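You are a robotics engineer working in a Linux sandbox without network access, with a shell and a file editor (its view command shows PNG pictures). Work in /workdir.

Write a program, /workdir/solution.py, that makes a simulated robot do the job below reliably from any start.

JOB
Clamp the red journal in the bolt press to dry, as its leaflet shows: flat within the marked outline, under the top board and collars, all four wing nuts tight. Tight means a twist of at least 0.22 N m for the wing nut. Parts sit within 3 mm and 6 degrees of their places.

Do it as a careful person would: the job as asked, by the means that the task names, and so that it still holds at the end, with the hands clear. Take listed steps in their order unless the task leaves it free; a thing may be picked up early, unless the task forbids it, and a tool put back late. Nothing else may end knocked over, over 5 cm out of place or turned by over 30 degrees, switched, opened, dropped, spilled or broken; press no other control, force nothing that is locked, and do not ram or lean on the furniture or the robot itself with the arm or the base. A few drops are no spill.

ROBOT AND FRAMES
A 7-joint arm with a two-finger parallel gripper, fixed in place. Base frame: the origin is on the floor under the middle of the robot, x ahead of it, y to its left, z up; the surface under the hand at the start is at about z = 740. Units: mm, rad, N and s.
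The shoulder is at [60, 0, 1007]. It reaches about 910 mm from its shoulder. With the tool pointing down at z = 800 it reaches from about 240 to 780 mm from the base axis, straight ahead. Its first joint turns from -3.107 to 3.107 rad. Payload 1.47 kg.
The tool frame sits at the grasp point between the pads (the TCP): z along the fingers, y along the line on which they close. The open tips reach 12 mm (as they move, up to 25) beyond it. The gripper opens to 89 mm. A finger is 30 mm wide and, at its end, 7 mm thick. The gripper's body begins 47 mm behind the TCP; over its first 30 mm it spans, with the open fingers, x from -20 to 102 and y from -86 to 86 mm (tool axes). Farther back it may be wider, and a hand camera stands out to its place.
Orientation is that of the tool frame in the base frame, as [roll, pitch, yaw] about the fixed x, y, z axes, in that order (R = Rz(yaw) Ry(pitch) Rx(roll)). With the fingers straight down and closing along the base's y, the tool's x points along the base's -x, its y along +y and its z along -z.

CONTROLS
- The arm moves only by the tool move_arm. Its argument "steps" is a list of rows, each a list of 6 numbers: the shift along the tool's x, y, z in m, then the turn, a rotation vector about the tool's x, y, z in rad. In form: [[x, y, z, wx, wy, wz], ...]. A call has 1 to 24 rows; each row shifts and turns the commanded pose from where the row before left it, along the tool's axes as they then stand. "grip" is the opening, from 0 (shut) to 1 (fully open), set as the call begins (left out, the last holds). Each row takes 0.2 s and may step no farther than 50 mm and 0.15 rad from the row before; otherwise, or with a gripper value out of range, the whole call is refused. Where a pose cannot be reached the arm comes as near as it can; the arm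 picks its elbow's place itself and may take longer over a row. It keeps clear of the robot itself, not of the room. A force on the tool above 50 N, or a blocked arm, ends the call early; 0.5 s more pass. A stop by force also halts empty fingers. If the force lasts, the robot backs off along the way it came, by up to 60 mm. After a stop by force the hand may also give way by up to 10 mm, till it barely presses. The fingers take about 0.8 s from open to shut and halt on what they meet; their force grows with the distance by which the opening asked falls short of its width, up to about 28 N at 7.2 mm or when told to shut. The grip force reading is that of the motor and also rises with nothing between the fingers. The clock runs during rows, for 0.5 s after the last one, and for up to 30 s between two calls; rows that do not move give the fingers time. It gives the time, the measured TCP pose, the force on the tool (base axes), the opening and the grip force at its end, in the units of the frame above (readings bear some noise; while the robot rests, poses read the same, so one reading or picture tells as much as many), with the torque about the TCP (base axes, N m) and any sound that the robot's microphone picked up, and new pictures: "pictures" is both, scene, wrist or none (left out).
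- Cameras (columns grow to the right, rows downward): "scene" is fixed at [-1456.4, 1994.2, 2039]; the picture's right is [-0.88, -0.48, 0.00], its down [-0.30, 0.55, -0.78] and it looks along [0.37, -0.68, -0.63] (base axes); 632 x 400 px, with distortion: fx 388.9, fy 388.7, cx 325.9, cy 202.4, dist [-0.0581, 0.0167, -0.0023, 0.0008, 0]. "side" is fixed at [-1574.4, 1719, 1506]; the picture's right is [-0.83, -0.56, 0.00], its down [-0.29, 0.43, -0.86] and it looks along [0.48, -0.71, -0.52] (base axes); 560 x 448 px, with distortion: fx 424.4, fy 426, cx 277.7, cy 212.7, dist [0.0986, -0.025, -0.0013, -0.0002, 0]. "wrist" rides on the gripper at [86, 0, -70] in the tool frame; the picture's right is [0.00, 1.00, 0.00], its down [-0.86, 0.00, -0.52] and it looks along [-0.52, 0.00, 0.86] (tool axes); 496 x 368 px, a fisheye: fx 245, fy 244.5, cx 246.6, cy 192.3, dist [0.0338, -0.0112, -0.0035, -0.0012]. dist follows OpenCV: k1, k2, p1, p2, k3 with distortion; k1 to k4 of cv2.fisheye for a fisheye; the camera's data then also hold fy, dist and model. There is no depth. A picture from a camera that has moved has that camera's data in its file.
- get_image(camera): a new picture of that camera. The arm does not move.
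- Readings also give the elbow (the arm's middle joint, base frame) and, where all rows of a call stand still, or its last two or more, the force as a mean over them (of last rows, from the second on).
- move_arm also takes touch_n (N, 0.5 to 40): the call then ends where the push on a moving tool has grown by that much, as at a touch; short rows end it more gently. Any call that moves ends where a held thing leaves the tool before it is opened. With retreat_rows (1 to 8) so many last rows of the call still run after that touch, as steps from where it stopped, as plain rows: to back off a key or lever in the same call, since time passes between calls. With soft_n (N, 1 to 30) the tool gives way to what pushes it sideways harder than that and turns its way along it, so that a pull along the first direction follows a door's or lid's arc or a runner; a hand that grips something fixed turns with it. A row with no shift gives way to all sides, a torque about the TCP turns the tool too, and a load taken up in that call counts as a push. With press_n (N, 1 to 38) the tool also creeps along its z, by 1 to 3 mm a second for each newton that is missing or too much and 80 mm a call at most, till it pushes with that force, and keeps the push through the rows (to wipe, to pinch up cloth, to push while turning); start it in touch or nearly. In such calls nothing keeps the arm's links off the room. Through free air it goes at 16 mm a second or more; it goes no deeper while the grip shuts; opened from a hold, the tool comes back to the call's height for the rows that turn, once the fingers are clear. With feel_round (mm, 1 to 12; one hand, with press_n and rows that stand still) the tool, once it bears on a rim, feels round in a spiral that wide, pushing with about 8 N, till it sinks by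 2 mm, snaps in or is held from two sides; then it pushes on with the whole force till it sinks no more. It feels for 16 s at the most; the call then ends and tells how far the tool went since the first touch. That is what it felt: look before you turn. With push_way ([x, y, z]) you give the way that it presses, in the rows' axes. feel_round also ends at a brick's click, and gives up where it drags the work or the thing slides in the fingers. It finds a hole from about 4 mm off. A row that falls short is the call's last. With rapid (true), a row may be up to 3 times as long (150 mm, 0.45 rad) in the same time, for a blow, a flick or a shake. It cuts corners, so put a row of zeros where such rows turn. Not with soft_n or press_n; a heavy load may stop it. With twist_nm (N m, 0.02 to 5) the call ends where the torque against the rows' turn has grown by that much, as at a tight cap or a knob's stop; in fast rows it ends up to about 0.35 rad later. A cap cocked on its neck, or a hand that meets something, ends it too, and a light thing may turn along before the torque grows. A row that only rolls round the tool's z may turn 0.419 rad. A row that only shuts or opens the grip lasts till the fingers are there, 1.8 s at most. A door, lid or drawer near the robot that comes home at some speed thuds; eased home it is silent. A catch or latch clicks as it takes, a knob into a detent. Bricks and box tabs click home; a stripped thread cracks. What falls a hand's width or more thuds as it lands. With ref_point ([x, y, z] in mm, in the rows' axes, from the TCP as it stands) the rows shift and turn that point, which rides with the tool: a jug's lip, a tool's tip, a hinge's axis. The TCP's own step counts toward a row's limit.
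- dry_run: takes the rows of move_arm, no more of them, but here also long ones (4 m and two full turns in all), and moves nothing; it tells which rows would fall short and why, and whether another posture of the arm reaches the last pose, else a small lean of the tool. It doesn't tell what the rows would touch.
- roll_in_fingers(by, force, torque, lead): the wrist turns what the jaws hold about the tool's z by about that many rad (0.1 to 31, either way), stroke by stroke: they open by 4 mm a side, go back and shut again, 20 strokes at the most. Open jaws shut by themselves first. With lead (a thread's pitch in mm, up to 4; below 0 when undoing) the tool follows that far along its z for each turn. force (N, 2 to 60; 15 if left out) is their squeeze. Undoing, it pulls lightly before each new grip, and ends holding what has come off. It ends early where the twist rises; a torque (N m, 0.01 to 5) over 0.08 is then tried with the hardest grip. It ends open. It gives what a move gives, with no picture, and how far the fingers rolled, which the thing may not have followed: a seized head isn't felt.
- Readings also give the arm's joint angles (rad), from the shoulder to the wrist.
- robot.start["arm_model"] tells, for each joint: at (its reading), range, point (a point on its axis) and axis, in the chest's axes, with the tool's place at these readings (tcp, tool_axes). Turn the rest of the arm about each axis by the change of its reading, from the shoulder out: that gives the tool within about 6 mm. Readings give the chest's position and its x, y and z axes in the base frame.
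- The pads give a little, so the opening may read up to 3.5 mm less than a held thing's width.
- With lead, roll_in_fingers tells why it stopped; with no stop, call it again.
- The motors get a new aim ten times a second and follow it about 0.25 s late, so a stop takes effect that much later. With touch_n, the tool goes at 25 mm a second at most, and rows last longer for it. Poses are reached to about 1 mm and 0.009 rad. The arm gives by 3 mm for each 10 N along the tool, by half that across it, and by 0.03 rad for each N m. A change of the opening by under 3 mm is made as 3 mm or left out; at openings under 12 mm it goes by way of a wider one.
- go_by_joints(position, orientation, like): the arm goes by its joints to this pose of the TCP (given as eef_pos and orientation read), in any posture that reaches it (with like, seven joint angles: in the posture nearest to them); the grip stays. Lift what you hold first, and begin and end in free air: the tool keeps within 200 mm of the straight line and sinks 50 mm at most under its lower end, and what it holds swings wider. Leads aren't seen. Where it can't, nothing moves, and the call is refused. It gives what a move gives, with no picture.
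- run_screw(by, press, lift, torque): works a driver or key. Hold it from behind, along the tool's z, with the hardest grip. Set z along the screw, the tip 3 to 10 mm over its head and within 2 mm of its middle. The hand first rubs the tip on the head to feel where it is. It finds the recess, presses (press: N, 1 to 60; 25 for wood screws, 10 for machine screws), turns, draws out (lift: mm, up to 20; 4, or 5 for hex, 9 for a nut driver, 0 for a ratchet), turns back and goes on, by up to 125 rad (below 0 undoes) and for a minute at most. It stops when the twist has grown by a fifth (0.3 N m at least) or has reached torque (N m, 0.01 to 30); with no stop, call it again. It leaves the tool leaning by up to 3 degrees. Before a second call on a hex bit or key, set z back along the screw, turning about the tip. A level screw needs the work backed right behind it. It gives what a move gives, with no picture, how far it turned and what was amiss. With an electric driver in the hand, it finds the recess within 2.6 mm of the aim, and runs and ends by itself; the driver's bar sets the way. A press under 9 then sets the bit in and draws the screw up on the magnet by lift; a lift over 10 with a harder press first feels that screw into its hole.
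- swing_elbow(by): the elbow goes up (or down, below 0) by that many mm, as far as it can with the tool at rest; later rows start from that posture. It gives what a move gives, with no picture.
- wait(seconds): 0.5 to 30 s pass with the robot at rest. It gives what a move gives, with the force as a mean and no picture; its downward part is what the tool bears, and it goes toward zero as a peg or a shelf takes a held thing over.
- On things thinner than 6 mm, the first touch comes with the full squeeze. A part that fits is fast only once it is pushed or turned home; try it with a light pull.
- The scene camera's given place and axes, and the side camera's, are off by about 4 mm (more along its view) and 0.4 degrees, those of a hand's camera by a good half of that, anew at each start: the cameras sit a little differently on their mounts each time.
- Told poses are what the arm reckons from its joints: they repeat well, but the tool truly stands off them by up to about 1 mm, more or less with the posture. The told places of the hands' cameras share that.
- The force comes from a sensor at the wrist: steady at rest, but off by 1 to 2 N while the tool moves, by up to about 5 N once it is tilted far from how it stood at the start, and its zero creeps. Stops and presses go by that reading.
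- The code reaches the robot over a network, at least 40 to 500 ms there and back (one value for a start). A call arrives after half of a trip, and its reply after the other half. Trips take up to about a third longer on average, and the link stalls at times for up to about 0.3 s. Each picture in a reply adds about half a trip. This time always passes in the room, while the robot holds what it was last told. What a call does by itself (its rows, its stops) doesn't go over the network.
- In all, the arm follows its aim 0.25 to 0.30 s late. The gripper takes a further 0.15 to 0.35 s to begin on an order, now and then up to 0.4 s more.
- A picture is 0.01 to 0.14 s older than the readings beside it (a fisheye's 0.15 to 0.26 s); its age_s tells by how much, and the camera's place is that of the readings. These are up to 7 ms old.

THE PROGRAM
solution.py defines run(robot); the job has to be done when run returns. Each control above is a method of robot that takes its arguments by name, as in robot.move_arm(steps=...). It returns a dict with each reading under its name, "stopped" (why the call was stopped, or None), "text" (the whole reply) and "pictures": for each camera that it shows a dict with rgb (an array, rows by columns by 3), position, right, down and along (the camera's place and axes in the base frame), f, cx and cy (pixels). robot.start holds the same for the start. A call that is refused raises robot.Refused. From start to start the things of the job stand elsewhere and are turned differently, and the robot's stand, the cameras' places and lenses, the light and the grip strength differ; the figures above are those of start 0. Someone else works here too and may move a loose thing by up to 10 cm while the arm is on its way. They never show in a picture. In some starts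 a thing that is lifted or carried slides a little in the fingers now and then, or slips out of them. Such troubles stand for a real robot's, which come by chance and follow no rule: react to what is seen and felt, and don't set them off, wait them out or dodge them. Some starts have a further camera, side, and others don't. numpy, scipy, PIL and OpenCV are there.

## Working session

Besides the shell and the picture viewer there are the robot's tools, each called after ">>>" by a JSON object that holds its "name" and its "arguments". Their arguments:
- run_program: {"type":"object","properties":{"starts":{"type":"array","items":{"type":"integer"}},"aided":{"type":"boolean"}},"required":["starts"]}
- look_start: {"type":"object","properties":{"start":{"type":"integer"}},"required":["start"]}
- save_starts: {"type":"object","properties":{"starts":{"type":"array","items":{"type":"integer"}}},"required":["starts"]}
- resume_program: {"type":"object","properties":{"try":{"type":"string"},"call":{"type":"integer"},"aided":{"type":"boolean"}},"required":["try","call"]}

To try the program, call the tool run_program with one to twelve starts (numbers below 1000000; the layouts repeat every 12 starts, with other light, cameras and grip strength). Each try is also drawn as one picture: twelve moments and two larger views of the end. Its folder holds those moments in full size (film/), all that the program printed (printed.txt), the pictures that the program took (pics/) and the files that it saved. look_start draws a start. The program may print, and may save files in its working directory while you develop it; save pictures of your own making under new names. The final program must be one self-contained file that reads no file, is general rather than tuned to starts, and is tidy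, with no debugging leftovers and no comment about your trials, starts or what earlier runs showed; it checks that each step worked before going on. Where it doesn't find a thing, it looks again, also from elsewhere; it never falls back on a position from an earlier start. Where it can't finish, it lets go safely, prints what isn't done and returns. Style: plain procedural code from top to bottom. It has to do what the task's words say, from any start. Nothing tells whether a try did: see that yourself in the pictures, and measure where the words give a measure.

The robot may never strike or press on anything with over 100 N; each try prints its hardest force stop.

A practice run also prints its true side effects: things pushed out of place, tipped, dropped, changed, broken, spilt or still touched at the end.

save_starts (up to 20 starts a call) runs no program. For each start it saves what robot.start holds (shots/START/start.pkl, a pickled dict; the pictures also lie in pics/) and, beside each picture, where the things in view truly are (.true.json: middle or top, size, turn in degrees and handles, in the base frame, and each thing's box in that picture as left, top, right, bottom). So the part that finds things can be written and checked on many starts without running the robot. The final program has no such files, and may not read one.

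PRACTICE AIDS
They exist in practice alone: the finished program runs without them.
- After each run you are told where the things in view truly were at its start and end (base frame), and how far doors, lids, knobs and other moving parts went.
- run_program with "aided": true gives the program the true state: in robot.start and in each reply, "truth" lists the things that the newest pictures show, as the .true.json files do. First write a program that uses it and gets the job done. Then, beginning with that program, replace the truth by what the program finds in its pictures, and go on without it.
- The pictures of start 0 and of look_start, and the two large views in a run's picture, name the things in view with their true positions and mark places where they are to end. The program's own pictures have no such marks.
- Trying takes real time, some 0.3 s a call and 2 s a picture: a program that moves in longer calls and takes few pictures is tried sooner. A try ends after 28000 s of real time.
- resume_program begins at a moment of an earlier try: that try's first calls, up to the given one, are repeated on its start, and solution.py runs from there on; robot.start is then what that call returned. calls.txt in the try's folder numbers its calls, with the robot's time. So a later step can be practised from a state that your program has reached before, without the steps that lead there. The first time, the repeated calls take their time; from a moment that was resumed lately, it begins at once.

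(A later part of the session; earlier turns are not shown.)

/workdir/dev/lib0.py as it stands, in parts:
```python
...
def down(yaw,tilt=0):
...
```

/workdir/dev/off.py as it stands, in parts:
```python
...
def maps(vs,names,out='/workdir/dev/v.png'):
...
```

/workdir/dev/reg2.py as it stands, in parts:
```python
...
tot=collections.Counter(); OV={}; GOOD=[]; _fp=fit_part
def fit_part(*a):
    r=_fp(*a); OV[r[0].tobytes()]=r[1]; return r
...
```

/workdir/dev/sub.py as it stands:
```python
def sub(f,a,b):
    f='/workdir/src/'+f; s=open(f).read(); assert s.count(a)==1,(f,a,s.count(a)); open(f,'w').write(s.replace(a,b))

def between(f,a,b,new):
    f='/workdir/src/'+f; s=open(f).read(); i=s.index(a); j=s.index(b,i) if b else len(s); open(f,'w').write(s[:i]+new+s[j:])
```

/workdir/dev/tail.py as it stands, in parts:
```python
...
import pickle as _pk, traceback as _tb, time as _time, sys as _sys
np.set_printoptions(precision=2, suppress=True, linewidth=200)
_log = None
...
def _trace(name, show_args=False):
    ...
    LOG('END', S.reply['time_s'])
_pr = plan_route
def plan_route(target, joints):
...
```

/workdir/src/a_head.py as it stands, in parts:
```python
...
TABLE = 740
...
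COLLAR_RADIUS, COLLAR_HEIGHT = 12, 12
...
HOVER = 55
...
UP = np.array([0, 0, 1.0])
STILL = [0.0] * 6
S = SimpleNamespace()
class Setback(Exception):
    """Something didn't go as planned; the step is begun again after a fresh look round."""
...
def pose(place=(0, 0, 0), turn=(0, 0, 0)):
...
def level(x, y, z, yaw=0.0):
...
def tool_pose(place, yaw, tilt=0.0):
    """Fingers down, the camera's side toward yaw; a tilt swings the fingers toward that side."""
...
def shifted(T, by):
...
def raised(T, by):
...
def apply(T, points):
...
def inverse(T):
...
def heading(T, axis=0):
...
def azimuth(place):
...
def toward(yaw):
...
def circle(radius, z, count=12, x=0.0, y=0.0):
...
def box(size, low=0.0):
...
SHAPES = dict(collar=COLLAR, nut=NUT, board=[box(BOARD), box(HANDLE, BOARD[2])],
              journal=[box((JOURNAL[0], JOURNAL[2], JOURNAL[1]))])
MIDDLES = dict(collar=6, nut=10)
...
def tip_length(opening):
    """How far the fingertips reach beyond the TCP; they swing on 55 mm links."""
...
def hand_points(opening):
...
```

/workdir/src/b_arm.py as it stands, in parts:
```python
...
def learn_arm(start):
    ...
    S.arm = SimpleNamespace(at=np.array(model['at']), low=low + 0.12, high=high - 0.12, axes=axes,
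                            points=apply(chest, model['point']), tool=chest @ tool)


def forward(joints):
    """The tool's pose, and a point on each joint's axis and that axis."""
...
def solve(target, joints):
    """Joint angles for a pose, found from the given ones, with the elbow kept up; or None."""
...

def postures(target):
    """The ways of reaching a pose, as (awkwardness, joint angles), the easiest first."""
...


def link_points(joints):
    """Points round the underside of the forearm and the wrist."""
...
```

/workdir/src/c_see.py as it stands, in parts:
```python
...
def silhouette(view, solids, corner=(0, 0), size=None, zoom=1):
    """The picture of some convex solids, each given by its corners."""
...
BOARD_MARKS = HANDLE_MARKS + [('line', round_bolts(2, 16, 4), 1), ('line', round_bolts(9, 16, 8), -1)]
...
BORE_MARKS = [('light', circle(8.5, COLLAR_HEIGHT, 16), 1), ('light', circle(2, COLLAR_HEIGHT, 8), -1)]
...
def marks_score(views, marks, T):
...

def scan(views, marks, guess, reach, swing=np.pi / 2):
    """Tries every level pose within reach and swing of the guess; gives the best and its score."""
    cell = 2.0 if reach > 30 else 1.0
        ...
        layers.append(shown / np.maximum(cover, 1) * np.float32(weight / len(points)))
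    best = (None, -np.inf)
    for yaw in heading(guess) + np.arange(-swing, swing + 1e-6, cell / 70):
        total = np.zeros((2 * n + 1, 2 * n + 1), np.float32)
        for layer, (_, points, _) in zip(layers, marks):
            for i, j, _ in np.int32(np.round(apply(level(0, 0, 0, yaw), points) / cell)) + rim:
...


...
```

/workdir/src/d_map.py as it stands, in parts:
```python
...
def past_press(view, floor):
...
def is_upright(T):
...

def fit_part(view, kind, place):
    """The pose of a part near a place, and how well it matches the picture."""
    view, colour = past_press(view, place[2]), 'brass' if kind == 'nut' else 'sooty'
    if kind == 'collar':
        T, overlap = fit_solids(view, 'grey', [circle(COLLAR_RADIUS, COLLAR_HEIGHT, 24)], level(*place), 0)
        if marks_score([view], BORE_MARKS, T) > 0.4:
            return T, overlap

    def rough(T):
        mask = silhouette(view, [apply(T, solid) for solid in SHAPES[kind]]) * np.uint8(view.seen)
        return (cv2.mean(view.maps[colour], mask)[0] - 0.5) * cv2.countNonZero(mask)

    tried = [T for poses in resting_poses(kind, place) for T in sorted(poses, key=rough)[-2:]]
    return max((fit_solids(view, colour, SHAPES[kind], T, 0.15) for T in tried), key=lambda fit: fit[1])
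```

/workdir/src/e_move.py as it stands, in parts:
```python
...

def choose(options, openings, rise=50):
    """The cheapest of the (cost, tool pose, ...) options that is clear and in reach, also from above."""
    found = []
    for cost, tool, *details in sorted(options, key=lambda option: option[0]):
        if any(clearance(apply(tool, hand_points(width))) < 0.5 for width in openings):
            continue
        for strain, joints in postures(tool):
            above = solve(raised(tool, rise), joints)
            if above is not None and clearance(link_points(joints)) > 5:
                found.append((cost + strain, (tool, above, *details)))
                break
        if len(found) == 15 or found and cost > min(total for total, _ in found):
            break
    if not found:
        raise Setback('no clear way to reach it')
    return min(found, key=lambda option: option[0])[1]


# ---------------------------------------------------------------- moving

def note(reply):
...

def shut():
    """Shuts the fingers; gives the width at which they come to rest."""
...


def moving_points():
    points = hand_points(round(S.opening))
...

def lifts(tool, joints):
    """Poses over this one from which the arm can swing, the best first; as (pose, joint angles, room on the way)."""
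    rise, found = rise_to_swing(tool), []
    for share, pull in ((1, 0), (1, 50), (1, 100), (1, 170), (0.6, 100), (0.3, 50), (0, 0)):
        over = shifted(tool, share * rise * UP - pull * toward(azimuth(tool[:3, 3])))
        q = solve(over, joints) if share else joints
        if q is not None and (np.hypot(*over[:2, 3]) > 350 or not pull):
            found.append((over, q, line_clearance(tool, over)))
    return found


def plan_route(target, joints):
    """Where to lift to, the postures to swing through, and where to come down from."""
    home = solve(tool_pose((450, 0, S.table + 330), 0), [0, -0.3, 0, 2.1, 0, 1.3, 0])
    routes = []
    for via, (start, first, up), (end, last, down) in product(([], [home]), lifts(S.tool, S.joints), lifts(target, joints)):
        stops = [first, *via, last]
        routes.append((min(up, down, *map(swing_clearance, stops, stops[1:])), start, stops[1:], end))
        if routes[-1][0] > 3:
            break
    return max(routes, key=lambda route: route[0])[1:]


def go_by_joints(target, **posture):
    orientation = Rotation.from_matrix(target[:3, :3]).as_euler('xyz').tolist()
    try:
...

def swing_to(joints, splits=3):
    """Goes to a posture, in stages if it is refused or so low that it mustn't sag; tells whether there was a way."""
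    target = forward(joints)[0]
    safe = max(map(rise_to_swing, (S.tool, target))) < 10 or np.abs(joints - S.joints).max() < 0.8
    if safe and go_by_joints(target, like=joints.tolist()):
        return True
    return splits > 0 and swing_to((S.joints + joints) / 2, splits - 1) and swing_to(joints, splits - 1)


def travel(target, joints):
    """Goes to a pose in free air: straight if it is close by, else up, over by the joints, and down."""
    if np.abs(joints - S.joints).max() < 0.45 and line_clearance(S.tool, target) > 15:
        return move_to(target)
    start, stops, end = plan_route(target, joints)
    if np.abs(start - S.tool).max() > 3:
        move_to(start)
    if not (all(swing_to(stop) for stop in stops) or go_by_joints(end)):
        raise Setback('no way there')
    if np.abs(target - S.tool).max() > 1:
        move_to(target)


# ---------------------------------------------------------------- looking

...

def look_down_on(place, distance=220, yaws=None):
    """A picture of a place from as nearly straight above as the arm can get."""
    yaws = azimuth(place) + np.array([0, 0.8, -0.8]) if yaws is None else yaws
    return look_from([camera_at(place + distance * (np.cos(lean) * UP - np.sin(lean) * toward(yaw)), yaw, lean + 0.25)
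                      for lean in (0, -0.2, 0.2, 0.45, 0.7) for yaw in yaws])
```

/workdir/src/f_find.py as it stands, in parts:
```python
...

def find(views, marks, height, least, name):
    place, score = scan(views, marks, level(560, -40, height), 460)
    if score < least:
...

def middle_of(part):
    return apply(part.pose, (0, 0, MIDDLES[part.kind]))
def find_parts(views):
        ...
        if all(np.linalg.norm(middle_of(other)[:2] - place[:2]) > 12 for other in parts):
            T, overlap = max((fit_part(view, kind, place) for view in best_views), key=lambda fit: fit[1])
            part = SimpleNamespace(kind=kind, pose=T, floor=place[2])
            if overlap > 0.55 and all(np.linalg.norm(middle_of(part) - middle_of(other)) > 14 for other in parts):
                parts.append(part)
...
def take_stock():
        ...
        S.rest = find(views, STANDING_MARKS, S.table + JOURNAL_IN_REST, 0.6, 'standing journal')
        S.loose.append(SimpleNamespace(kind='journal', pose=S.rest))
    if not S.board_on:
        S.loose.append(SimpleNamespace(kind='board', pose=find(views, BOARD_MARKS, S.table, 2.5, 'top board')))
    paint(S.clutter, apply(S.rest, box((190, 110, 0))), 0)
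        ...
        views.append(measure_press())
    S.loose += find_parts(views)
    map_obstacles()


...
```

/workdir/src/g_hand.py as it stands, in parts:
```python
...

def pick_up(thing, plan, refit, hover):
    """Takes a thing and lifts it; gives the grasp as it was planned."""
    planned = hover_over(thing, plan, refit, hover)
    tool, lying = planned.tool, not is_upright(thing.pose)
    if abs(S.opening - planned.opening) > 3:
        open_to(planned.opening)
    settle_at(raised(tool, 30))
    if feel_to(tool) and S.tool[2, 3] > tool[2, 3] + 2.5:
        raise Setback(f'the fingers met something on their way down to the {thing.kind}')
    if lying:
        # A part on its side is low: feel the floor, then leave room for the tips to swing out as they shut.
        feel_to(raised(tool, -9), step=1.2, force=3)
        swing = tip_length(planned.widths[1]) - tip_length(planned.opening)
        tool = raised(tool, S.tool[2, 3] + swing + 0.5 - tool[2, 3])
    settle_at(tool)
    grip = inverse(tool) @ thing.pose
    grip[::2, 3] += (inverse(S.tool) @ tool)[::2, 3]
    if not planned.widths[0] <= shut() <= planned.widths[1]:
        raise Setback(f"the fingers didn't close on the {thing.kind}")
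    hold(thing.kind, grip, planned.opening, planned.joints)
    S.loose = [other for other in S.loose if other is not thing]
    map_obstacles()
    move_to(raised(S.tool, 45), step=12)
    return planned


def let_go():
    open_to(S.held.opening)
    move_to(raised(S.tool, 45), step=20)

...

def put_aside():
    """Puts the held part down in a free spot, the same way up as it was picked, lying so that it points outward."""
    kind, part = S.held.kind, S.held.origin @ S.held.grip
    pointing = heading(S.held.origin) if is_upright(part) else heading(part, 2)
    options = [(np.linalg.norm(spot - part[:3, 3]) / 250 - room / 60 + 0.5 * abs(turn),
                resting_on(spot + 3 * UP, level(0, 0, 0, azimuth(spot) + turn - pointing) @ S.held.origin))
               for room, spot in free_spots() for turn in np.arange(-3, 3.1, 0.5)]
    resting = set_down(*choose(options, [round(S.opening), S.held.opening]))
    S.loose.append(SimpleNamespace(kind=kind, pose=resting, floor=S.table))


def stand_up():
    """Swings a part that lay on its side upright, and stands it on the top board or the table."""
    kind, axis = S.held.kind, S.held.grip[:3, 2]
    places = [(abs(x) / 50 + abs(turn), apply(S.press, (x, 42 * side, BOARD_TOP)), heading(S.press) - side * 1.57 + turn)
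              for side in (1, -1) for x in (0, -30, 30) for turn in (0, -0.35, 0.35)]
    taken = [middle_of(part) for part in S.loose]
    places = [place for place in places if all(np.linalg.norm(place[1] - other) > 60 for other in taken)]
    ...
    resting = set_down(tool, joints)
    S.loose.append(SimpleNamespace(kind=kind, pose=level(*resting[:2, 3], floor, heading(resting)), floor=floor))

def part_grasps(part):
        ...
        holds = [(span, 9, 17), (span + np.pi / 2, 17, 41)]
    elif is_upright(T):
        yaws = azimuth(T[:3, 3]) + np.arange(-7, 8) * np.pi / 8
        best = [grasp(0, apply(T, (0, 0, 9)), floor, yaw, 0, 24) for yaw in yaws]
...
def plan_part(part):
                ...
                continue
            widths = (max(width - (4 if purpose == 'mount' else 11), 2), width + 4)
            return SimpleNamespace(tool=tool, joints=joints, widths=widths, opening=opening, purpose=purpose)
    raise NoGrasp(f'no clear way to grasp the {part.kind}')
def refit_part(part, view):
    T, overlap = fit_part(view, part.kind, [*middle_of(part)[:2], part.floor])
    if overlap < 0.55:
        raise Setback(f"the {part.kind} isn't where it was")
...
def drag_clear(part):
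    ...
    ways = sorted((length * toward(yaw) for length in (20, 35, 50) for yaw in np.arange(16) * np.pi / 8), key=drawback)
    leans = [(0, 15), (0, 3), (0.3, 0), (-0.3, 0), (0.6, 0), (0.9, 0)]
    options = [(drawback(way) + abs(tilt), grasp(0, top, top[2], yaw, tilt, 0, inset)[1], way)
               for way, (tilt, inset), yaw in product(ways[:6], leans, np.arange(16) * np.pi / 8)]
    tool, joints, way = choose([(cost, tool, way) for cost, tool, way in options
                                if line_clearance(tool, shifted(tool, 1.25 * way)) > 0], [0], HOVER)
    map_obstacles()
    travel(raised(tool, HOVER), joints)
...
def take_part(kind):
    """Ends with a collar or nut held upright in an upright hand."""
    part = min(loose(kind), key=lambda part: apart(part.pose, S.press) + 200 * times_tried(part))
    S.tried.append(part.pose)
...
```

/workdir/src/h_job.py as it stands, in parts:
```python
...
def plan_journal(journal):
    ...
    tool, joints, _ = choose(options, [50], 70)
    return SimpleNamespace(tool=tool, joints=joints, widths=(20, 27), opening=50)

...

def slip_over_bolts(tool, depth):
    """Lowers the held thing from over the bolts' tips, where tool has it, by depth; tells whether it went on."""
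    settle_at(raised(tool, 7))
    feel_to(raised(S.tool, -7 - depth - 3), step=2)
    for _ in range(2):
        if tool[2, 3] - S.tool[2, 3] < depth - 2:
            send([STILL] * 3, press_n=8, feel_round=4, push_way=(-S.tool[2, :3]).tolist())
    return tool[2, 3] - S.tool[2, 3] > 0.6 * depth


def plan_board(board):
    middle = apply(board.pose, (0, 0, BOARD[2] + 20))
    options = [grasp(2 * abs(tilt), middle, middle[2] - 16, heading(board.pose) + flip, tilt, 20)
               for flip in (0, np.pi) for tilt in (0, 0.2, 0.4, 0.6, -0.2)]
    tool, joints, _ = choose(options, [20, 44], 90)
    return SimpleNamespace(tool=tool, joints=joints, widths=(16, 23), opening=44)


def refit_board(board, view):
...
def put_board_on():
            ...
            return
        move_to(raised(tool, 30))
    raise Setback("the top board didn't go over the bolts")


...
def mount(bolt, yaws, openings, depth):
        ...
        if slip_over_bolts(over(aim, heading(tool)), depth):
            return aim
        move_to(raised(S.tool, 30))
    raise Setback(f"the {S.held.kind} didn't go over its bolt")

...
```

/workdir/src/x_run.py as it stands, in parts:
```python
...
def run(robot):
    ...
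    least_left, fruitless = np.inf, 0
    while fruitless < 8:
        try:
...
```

```bash
cd /workdir; python3 - <<'E'
exec(open('/workdir/dev/sub.py').read())
between('d_map.py','def fit_part(',None,'''def fit_part(view, kind, place):
    """The pose of a part near a place, and by how much its match with the picture is better than it has to be."""
    view = past_press(view, place[2])
    colour, least, reach = ('brass', 0.5, 30) if kind == 'nut' else ('sooty', 0.68, 24)
    if kind == 'collar':
        T, overlap = fit_solids(view, 'grey', [circle(COLLAR_RADIUS, COLLAR_HEIGHT, 24)], level(*place), 0)
        if marks_score([view], BORE_MARKS, T) > 0.4:
            return T, overlap - 0.55

    def rough(T):
        mask = silhouette(view, [apply(T, solid) for solid in SHAPES[kind]]) * np.uint8(view.seen)
        return (cv2.mean(view.maps[colour], mask)[0] - 0.5) * cv2.countNonZero(mask)

    tried = [T for poses in resting_poses(kind, place) for T in sorted(poses, key=rough)[-2:]]
    T, overlap = max((fit_solids(view, colour, SHAPES[kind], T, 0.15) for T in tried), key=lambda fit: fit[1])
    beside = marks_score([view], [(colour, circle(reach, 0, 24), 1)], pose(apply(T, (0, 0, MIDDLES[kind]))))
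    return T, overlap - beside / 2 - least
''')
sub('f_find.py','''            T, overlap = max((fit_part(view, kind, place) for view in best_views), key=lambda fit: fit[1])
            part = SimpleNamespace(kind=kind, pose=T, floor=place[2])
            if overlap > 0.55 and''','''            T, match = max((fit_part(view, kind, place) for view in best_views), key=lambda fit: fit[1])
            part = SimpleNamespace(kind=kind, pose=T, floor=place[2], doubt=max(0, 0.12 - match))
            if match > 0 and''')
E
python3 dev/reg2.py '020_start12[0-5]' '017_start[0125]' > /tmp/r1.txt & python3 dev/reg2.py '020_start12[6-9]' '020_start13*' '018_start1*' > /tmp/r2.txt; wait; cat /tmp/r1.txt /tmp/r2.txt
```

```text
s/017_start1 /v0148 missed [] false [('collar', 781, 237, 745, 0.29), ('collar', 730, -55, 745, 0.28), ('collar', 484, -92, 745, 0.27), ('collar', 710, 85, 745, 0.3), ('nut', 790, 110, 747, 0.28), ('nut', 383, 70, 747, 0.3), ('nut', 404, 154, 747, 0.3), ('nut', 494, 78, 747, 0.25)]
s/017_start1 /v0526 missed [(' nut', 344, -2, 1026, 55), (' nut', 348, 255, 1025, 55), (' nut', 609, 262, 1013, 44), (' nut', 606, -2, 1013, 44), (' nut', 590, -286, 1012, 44), (' nut', 348, -277, 1026, 55), (' nut', 543, -46, 927, 70)] false []
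s/017_start1 /v0642 missed [] false [('collar', 535, -654, 745, 0.09)]
s/017_start2 /v0555 missed [(' nut', 348, 2, 1030, 70), (' nut', 350, 260, 1030, 70), (' nut', 611, 266, 1017, 59), (' nut', 609, 1, 1017, 58), (' nut', 592, -285, 1017, 59), (' nut', 351, -276, 1030, 70), (' nut', 503, -152, 931, 85)] false []
020_start121 /v0864 missed [] false [('nut', 406, 512, 747, 0.2)]
020_start121 /v0954 missed [(' nut', 396, 512, 748, 122)] false []
020_start121 /v1024 missed [(' nut', 409, 521, 748, 90)] false []
020_start121 /v1065 missed [(' nut', 397, 503, 748, 90), (' nut', 408, 528, 748, 90)] false [('nut', 401, 516, 747, 0.09)]
020_start123 /v0430 missed [] false [('collar', 381, -115, 751, 0.2)]
020_start123 /v0608 missed [] false [('nut', 394, -223, 751, 0.24), ('collar', 380, -115, 751, 0.2)]
020_start124 /v0559 missed [] false [('collar', 550, -63, 825, 0.01)]
020_start124 /v1042 missed [] false [('nut', 300, -112, 751, 0.26), ('nut', 319, -116, 749, 0.24)]
020_start125 /v0713 missed [] false [('nut', 876, 130, 747, 0.28), ('nut', 757, -132, 751, 0.21)]
Counter({'n': 238, 'cpu': 173.5746960110001, 'surveys': 63, 'false': 19, 'miss': 18})
('nut', False) [0.05 0.07 0.1  0.11 0.13 0.16 0.17 0.18 0.18 0.18]
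('nut', True) [0.03 0.14 0.17 0.18 0.27 0.29 0.3  0.31 0.31 0.32]
('collar', False) [0.06 0.1  0.1  0.12 0.18 0.18]
('collar', True) [0.24 0.24 0.25 0.25 0.26 0.26 0.26 0.27 0.27 0.27]
/018_start11 /v0508 missed [(' nut', 358, -112, 1032, 62), (' nut', 362, 146, 1032, 62), (' nut', 621, 152, 1020, 51), (' nut', 618, -113, 1020, 49), (' nut', 600, -397, 1019, 50), (' nut', 360, -389, 1033, 61), (' nut', 490, -167, 933, 75)] false [('nut', 283, -151, 751, 0.09)]
020_start126 /v0244 missed [] false [('collar', 684, -239, 744, 0.27), ('nut', 729, 92, 747, 0.27), ('nut', 736, -103, 747, 0.28), ('nut', 395, 229, 747, 0.2), ('nut', 568, 343, 747, 0.2)]
020_start130 /v0138 missed [] false [('nut', 840, 392, 747, 0.04)]
020_start131 /v0315 missed [] false [('nut', 629, -273, 748, 0.18)]
Counter({'n': 210, 'cpu': 167.6777647569999, 'surveys': 51, 'false': 8, 'miss': 7})
('collar', False) [0.13 0.14 0.15 0.16]
('nut', True) [0.2  0.23 0.25 0.3  0.3  0.32 0.33 0.33 0.34 0.34]
('collar', True) [0.17 0.22 0.22 0.22 0.23 0.23 0.24 0.24 0.24 0.25]
('nut', False) [0.07 0.09 0.1  0.15 0.16 0.17 0.18 0.19 0.2  0.2 ]
```

```bash
cd /workdir; python3 - <<'E'
exec(open('/workdir/dev/sub.py').read())
# ---- arm
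sub('b_arm.py','def postures(target):','''def follow(target, joints):
    """Joint angles for a pose near by in the same posture; or None."""
    found = solve(target, joints)
    return found if found is not None and np.abs(found - joints).max() < 1.1 else None


def postures(target):''')
# ---- moving
between('e_move.py','def choose(','# ---------------------------------------------------------------- moving','''def choose(options, openings, rise=50):
    """The cheapest of the (cost, tool pose, ...) options that is clear and has a clear way to it from above."""
    found = []
    for cost, tool, *details in sorted(options, key=lambda option: option[0]):
        if any(clearance(apply(tool, hand_points(width))) < 0.5 for width in openings):
            continue
        for strain, joints in postures(tool):
            if found and cost + strain >= found[-1][0]:
                break
            above = follow(raised(tool, rise), joints)
            if above is not None and clearance(link_points(joints)) > 5 and plan_route(raised(tool, rise), above):
                found.append((cost + strain, (tool, above, *details)))
        if found and cost > found[-1][0] - 0.3:
            break
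    if not found:
        raise Setback('no clear way to reach it')
    return found[-1][1]


''')
between('e_move.py','def shut():','def moving_points','''def shut(least=0):
    """Shuts the fingers, to the least opening at most; gives the width at which they come to rest."""
    send([STILL], grip=max(least, 0) / 89)
    for _ in range(3):
        if S.reply['gripper_force'] > 15:
            break
        send([STILL])
    return S.opening


''')
between('e_move.py','def lifts(','def go_by_joints','''def lifts(tool, joints):
    """Clear poses over this one from which the arm may swing, the best first; as (pose, joint angles)."""
    rise = rise_to_swing(tool)
    for share, pull in ((1, 0), (1, 50), (1, 100), (1, 170), (0.6, 100), (0.6, 0), (0.3, 50), (0, 0)):
        over = shifted(tool, share * rise * UP - pull * toward(azimuth(tool[:3, 3])))
        if pull and (np.hypot(*over[:2, 3]) < 350 or line_clearance(tool, over) < 3):
            continue
        q = follow(over, joints) if share else joints
        if q is not None:
            yield over, q


def plan_route(target, joints):
    """Where to lift to, the postures to swing through, and where to come down from; or None if no way is clear."""
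    if np.abs(joints - S.joints).max() < 0.45 and line_clearance(S.tool, target) > 15:
        return S.tool, [], S.tool
    for via in ([], [S.arm.home]):
        for (start, first), (end, last) in product(lifts(S.tool, S.joints), lifts(target, joints)):
            stops = [first, *via, last]
            if min(map(swing_clearance, stops, stops[1:])) > 0:
                return start, stops[1:], end
    return None


''')
between('e_move.py','def go_by_joints','def swing_to','''def go_by_joints(joints):
    """Tells whether the robot found a way to that posture."""
    target = forward(joints)[0]
    orientation = Rotation.from_matrix(target[:3, :3]).as_euler('xyz').tolist()
    try:
        reply = S.robot.go_by_joints(position=target[:3, 3].tolist(), orientation=orientation, like=joints.tolist())
    except S.robot.Refused:
        return False
    if note(reply):
        raise Setback('the arm met something')
    return True


''')
between('e_move.py','def swing_to','# ---------------------------------------------------------------- looking','''def swing_to(joints, splits=3):
    """Goes to a posture, in stages if it is refused or so low that it mustn't sag; tells whether there was a way."""
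    safe = max(map(rise_to_swing, (S.tool, forward(joints)[0]))) < 10 or np.abs(joints - S.joints).max() < 0.8
    if safe and go_by_joints(joints):
        return True
    return splits > 0 and swing_to((S.joints + joints) / 2, splits - 1) and swing_to(joints, splits - 1)


def travel(target, joints):
    """Goes to a pose in free air: straight if it is close by, else up, over by the joints, and down."""
    route = plan_route(target, joints)
    if not route:
        raise Setback('no clear way there')
    start, stops, _ = route
    if np.abs(start - S.tool).max() > 3:
        move_to(start)
    if not all(swing_to(stop) for stop in stops):
        raise Setback('the arm finds no way there')
    if np.abs(target - S.tool).max() > 1 or not stops:
        move_to(target)


''')
sub('e_move.py','return S.tool, [], S.tool','return S.tool, []')
sub('e_move.py','''for (start, first), (end, last) in product''','''for (start, first), (_, last) in product''')
sub('e_move.py','return start, stops[1:], end','return start, stops[1:]')
sub('e_move.py','start, stops, _ = route','start, stops = route')
sub('e_move.py','"""Where to lift to, the postures to swing through, and where to come down from; or None if no way is clear."""','"""The pose to lift to and the postures to swing through till over a target; or None if no way is clear."""')
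sub('b_arm.py','''                            points=apply(chest, model['point']), tool=chest @ tool)
''','''                            points=apply(chest, model['point']), tool=chest @ tool)
    S.arm.home = solve(tool_pose((450, 0, TABLE + 330), 0), [0, -0.3, 0, 2.1, 0, 1.3, 0])
''')
between('e_move.py','def look_down_on',None,'''def look_down_on(place, distance=220, yaws=None):
    """A picture of a place from as nearly straight above, and as nearly that far, as the arm can get."""
    yaws = azimuth(place) + np.array([0, 0.8, -0.8]) if yaws is None else yaws
    return look_from([camera_at(place + far * (np.cos(lean) * UP - np.sin(lean) * toward(yaw)), yaw, lean + 0.25)
                      for lean in (0, -0.2, 0.2, 0.45, 0.7) for far in (distance, distance + 70) for yaw in yaws])


''')
# ---- finding
sub('c_see.py','''def scan(views, marks, guess, reach, swing=np.pi / 2):
    """Tries every level pose within reach and swing of the guess; gives the best and its score."""''','''def scan(views, marks, guess, reach, swing=np.pi / 2, taken=()):
    """Tries every level pose within reach and swing of the guess, but not near those taken; gives the best and its score."""''')
sub('c_see.py','''    best = (None, -np.inf)
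    for yaw in heading(guess) + np.arange(-swing, swing + 1e-6, cell / 70):
        total = np.zeros((2 * n + 1, 2 * n + 1), np.float32)
''','''    best, barred = (None, -np.inf), np.zeros((2 * n + 1, 2 * n + 1), np.float32)
    for T in taken:
        cv2.circle(barred, np.int32((T - guess)[1::-1, 3] / cell + n).tolist(), int(100 / cell), -9, -1)
    for yaw in heading(guess) + np.arange(-swing, swing + 1e-6, cell / 70):
        total = barred.copy()
''')
sub('f_find.py','''def find(views, marks, height, least, name):
    place, score = scan(views, marks, level(560, -40, height), 460)''','''def find(views, marks, height, least, name, taken=()):
    place, score = scan(views, marks, level(560, -40, height), 460, taken=taken)''')
sub('f_find.py','''        S.loose.append(SimpleNamespace(kind='board', pose=find(views, BOARD_MARKS, S.table, 2.5, 'top board')))''','''        board = find(views, BOARD_MARKS, S.table, 2.3, 'top board', (S.rest, S.press))
        S.loose.append(new_thing('board', board, S.table))''')
sub('f_find.py',"S.loose.append(SimpleNamespace(kind='journal', pose=S.rest))","S.loose.append(new_thing('journal', S.rest, S.table))")
sub('f_find.py',"part = SimpleNamespace(kind=kind, pose=T, floor=place[2], doubt=max(0, 0.12 - match))","part = new_thing(kind, T, place[2], max(0, 0.12 - match))")
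sub('f_find.py','def middle_of(part):','''def new_thing(kind, T, floor, doubt=0):
    """The record of a loose thing: its pose, the height of what bears it, and how doubtful it looks."""
    return SimpleNamespace(kind=kind, pose=T, floor=floor, doubt=doubt)


def middle_of(part):''')
sub('f_find.py','''    S.loose += find_parts(views)
    map_obstacles()
''','''    parts = find_parts(views)
    if S.board_on and sum(not part.doubt for part in parts) + len(S.collars) + len(S.nuts) < 8:
        sides = apply(S.press, [(170, 0, 0), (0, 125, 0), (-170, 0, 0), (0, -125, 0)])
        parts = find_parts(views + [look_down_on(side) for side in sides])
    S.loose += parts
    map_obstacles()
''')
# ---- hand
between('g_hand.py','def pick_up(','def let_go','''def pick_up(thing, plan, refit, hover):
    """Takes a thing and lifts it; gives the grasp as it was planned."""
    planned = hover_over(thing, plan, refit, hover)
    tool, width = planned.tool, planned.width
    if abs(S.opening - planned.opening) > 3:
        open_to(planned.opening)
    settle_at(raised(tool, 30))
    if feel_to(tool) and S.tool[2, 3] > tool[2, 3] + 2.5:
        raise Setback(f'the fingers met something on their way down to the {thing.kind}')
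    if not is_upright(thing.pose):
        # A part on its side is low: feel the floor, then leave room for the tips to swing out as they shut.
        feel_to(raised(tool, -9), step=1.2, force=3)
        swing = tip_length(width + 4) - tip_length(planned.opening)
        tool = raised(tool, S.tool[2, 3] + swing + 0.5 - tool[2, 3])
    settle_at(tool)
    grip = inverse(tool) @ thing.pose
    grip[::2, 3] += (inverse(S.tool) @ tool)[::2, 3]
    if shut(width - 11) < max(width - 7, 2) or S.opening > width + 4 and thing.kind not in MIDDLES:
        raise Setback(f"the fingers didn't close on the {thing.kind}")
    hold(thing.kind, grip, planned.opening, planned.joints)
    S.loose = [other for other in S.loose if other is not thing]
    map_obstacles()
    if S.opening > width + 4:
        raise Setback(f"the {thing.kind} doesn't sit in the fingers as it should")
    move_to(raised(S.tool, 45), step=12)
    return planned


''')
between('g_hand.py','def put_aside','def stand_up','''def put_aside():
    """Puts the held part down in a free spot; on its side it will point outward, and from its head it will tip over."""
    kind, part = S.held.kind, S.held.origin @ S.held.grip
    pointing = heading(S.held.origin) if abs(part[2, 2]) > 0.9 else heading(part, 2)
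    tools = [S.held.origin]
    if part[2, 2] < -0.9:
        tools = [S.held.origin @ pose(turn=(0, lean, 0)) for lean in (0.7, -0.7)]
    options = []
    for (room, spot), tool, turn in product(free_spots(), tools, np.arange(-3, 3.1, 0.5)):
        tool = resting_on(spot + 3 * UP, level(0, 0, 0, azimuth(spot) + turn - pointing) @ tool)
        tool = raised(tool, max(0, S.table + 2 - apply(tool, box((30, S.opening, 0), tip_length(S.opening)))[:, 2].min()))
        options.append((np.linalg.norm(spot - part[:3, 3]) / 250 - room / 60 + 0.5 * abs(turn), tool))
    resting = set_down(*choose(options, [round(S.opening), S.held.opening]))
    S.loose.append(new_thing(kind, resting, S.table))


''')
sub('g_hand.py',"S.loose.append(SimpleNamespace(kind=kind, pose=level(*resting[:2, 3], floor, heading(resting)), floor=floor))","S.loose.append(new_thing(kind, level(*resting[:2, 3], floor, heading(resting)), floor))")
sub('g_hand.py','''    elif is_upright(T):
        yaws''','''    elif T[2, 2] < -0.9:
        best, holds = [], [(span, 9, 17), (span + np.pi / 2, 17, 41)]
    elif is_upright(T):
        yaws''')
sub('g_hand.py','''            widths = (max(width - (4 if purpose == 'mount' else 11), 2), width + 4)
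            return SimpleNamespace(tool=tool, joints=joints, widths=widths, opening=opening, purpose=purpose)''','''            return SimpleNamespace(tool=tool, joints=joints, width=width, opening=opening, purpose=purpose)''')
sub('g_hand.py','''    T, overlap = fit_part(view, part.kind, [*middle_of(part)[:2], part.floor])
    if overlap < 0.55:''','''    T, match = fit_part(view, part.kind, [*middle_of(part)[:2], part.floor])
    if match < 0:''')
sub('g_hand.py','''    leans = [(0, 15), (0, 3), (0.3, 0), (-0.3, 0), (0.6, 0), (0.9, 0)]
    options = [(drawback(way) + abs(tilt), grasp(0, top, top[2], yaw, tilt, 0, inset)[1], way)
               for way, (tilt, inset), yaw in product(ways[:6], leans, np.arange(16) * np.pi / 8)]
    tool, joints, way = choose([(cost, tool, way) for cost, tool, way in options
                                if line_clearance(tool, shifted(tool, 1.25 * way)) > 0], [0], HOVER)
''','''    # The hand's tilt, and the place across the fingertips that bears on the part.
    leans = [(0, 0), (0, -11), (0, 11), (0.15, 13), (-0.15, -13), (0.3, 15), (-0.3, -15),
             (0.3, -15), (-0.3, 15), (0.6, -15), (0.9, -15)]
    tools = [(abs(tilt) + abs(across) / 30, tool_pose(top, yaw, tilt) @ pose((-across, 0, -tip_length(0))))
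             for (tilt, across), yaw in product(leans, np.arange(24) * np.pi / 12)]
    tools = [(cost, tool) for cost, tool in tools if clearance(apply(tool, hand_points(0))) > 0.5]
    tool, joints, way = choose([(cost + drawback(way), tool, way) for (cost, tool), way in product(tools, ways[:10])
                                if line_clearance(tool, shifted(tool, 1.25 * way)) > 0], [0], HOVER)
''')
sub('g_hand.py',"+ 200 * times_tried(part))","+ 200 * times_tried(part) + 6000 * part.doubt)")
sub('h_job.py','widths=(20, 27)','width=24')
sub('h_job.py','widths=(16, 23)','width=20')
between('h_job.py','def slip_over_bolts','def plan_board','''def slip_over_bolts(tool, depth):
    """Lowers the held thing from over the bolts' tips, where tool has it, by depth; tells whether it went on."""
    settle_at(raised(tool, 7))
    feel_to(raised(S.tool, -7 - depth - 3), step=2)
    # A thing that has slid down in the fingers meets the tips early.
    early = max(S.tool[2, 3] - tool[2, 3] - 1.5, 0)
    tips = tool[2, 3] + early
    for _ in range(2):
        if tips - S.tool[2, 3] < depth - 2:
            send([STILL] * 3, press_n=8, feel_round=4, push_way=(-S.tool[2, :3]).tolist())
    if tips - S.tool[2, 3] < 0.6 * depth:
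        move_to(raised(S.tool, 30), step=10)
        return False
    S.held.grip = shifted(S.held.grip, -early * S.tool[2, :3])
    return True


''')
sub('h_job.py','''            return
        move_to(raised(tool, 30))
''','''            return
        move_to(raised(tool, 30), step=10)
''')
sub('h_job.py','''            return aim
        move_to(raised(S.tool, 30))
''','''            return aim
''')
sub('x_run.py','while fruitless < 8','while fruitless < 12')
s=open('/workdir/dev/tail.py').read()
i=s.index('_pr = plan_route'); s=s[:i]+"_trace('drag_clear', True); _trace('put_aside'); _trace('stand_up')\n"
open('/workdir/dev/tail.py','w').write(s)
E
grep -n "widths" src/*.py; cat dev/t27.py | head -40
```

```text
exec(open('/workdir/dev/rs.py').read())
restore('018_start11',890); p=S.loose[0]; map_obstacles(p,-20)
best,others=part_grasps(p)
out=[]
for c,tool,w in others:
    ps=postures(tool)
    pts=np.vstack([apply(tool,hand_points(x)) for x in (w,max(22,w+8))])
    i=np.int32((pts[:,0]-MAP_X[0])/CELL+.5);j=np.int32((pts[:,1]-MAP_Y[0])/CELL+.5); cl=pts[:,2]-S.heights[i,j]
    out.append((round(cl.min(),1),w,round(np.degrees(heading(tool))),round(tool[2,2],2),pts[cl.argmin()].round(),len(ps),ps and solve(raised(tool,55),ps[0][1]) is not None))
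for o in sorted(out,key=lambda o:-o[0])[:14]: print(o)
```

```bash
cd /workdir && ls && wc -l src/*.py && cat dev/mk.sh && dev/mk.sh && python -c "import ast;ast.parse(open('solution.py').read());print('ok')"
```

```text
dev
pics
runs
shots
solution.py
src
src_old1
src_old2
start0
  170 src/a_head.py
   74 src/b_arm.py
  233 src/c_see.py
   90 src/d_map.py
  231 src/e_move.py
  175 src/f_find.py
  234 src/g_hand.py
  290 src/h_job.py
   84 src/x_run.py
 1581 total
#!/bin/bash
# mk.sh [final | extra tail]
cd /workdir
cat src/[a-x]_*.py > solution.py
if [ "$1" != final ]; then cat dev/tail.py $1 >> solution.py; fi
python3 -c "import ast;ast.parse(open('/workdir/solution.py').read())"
ok
```

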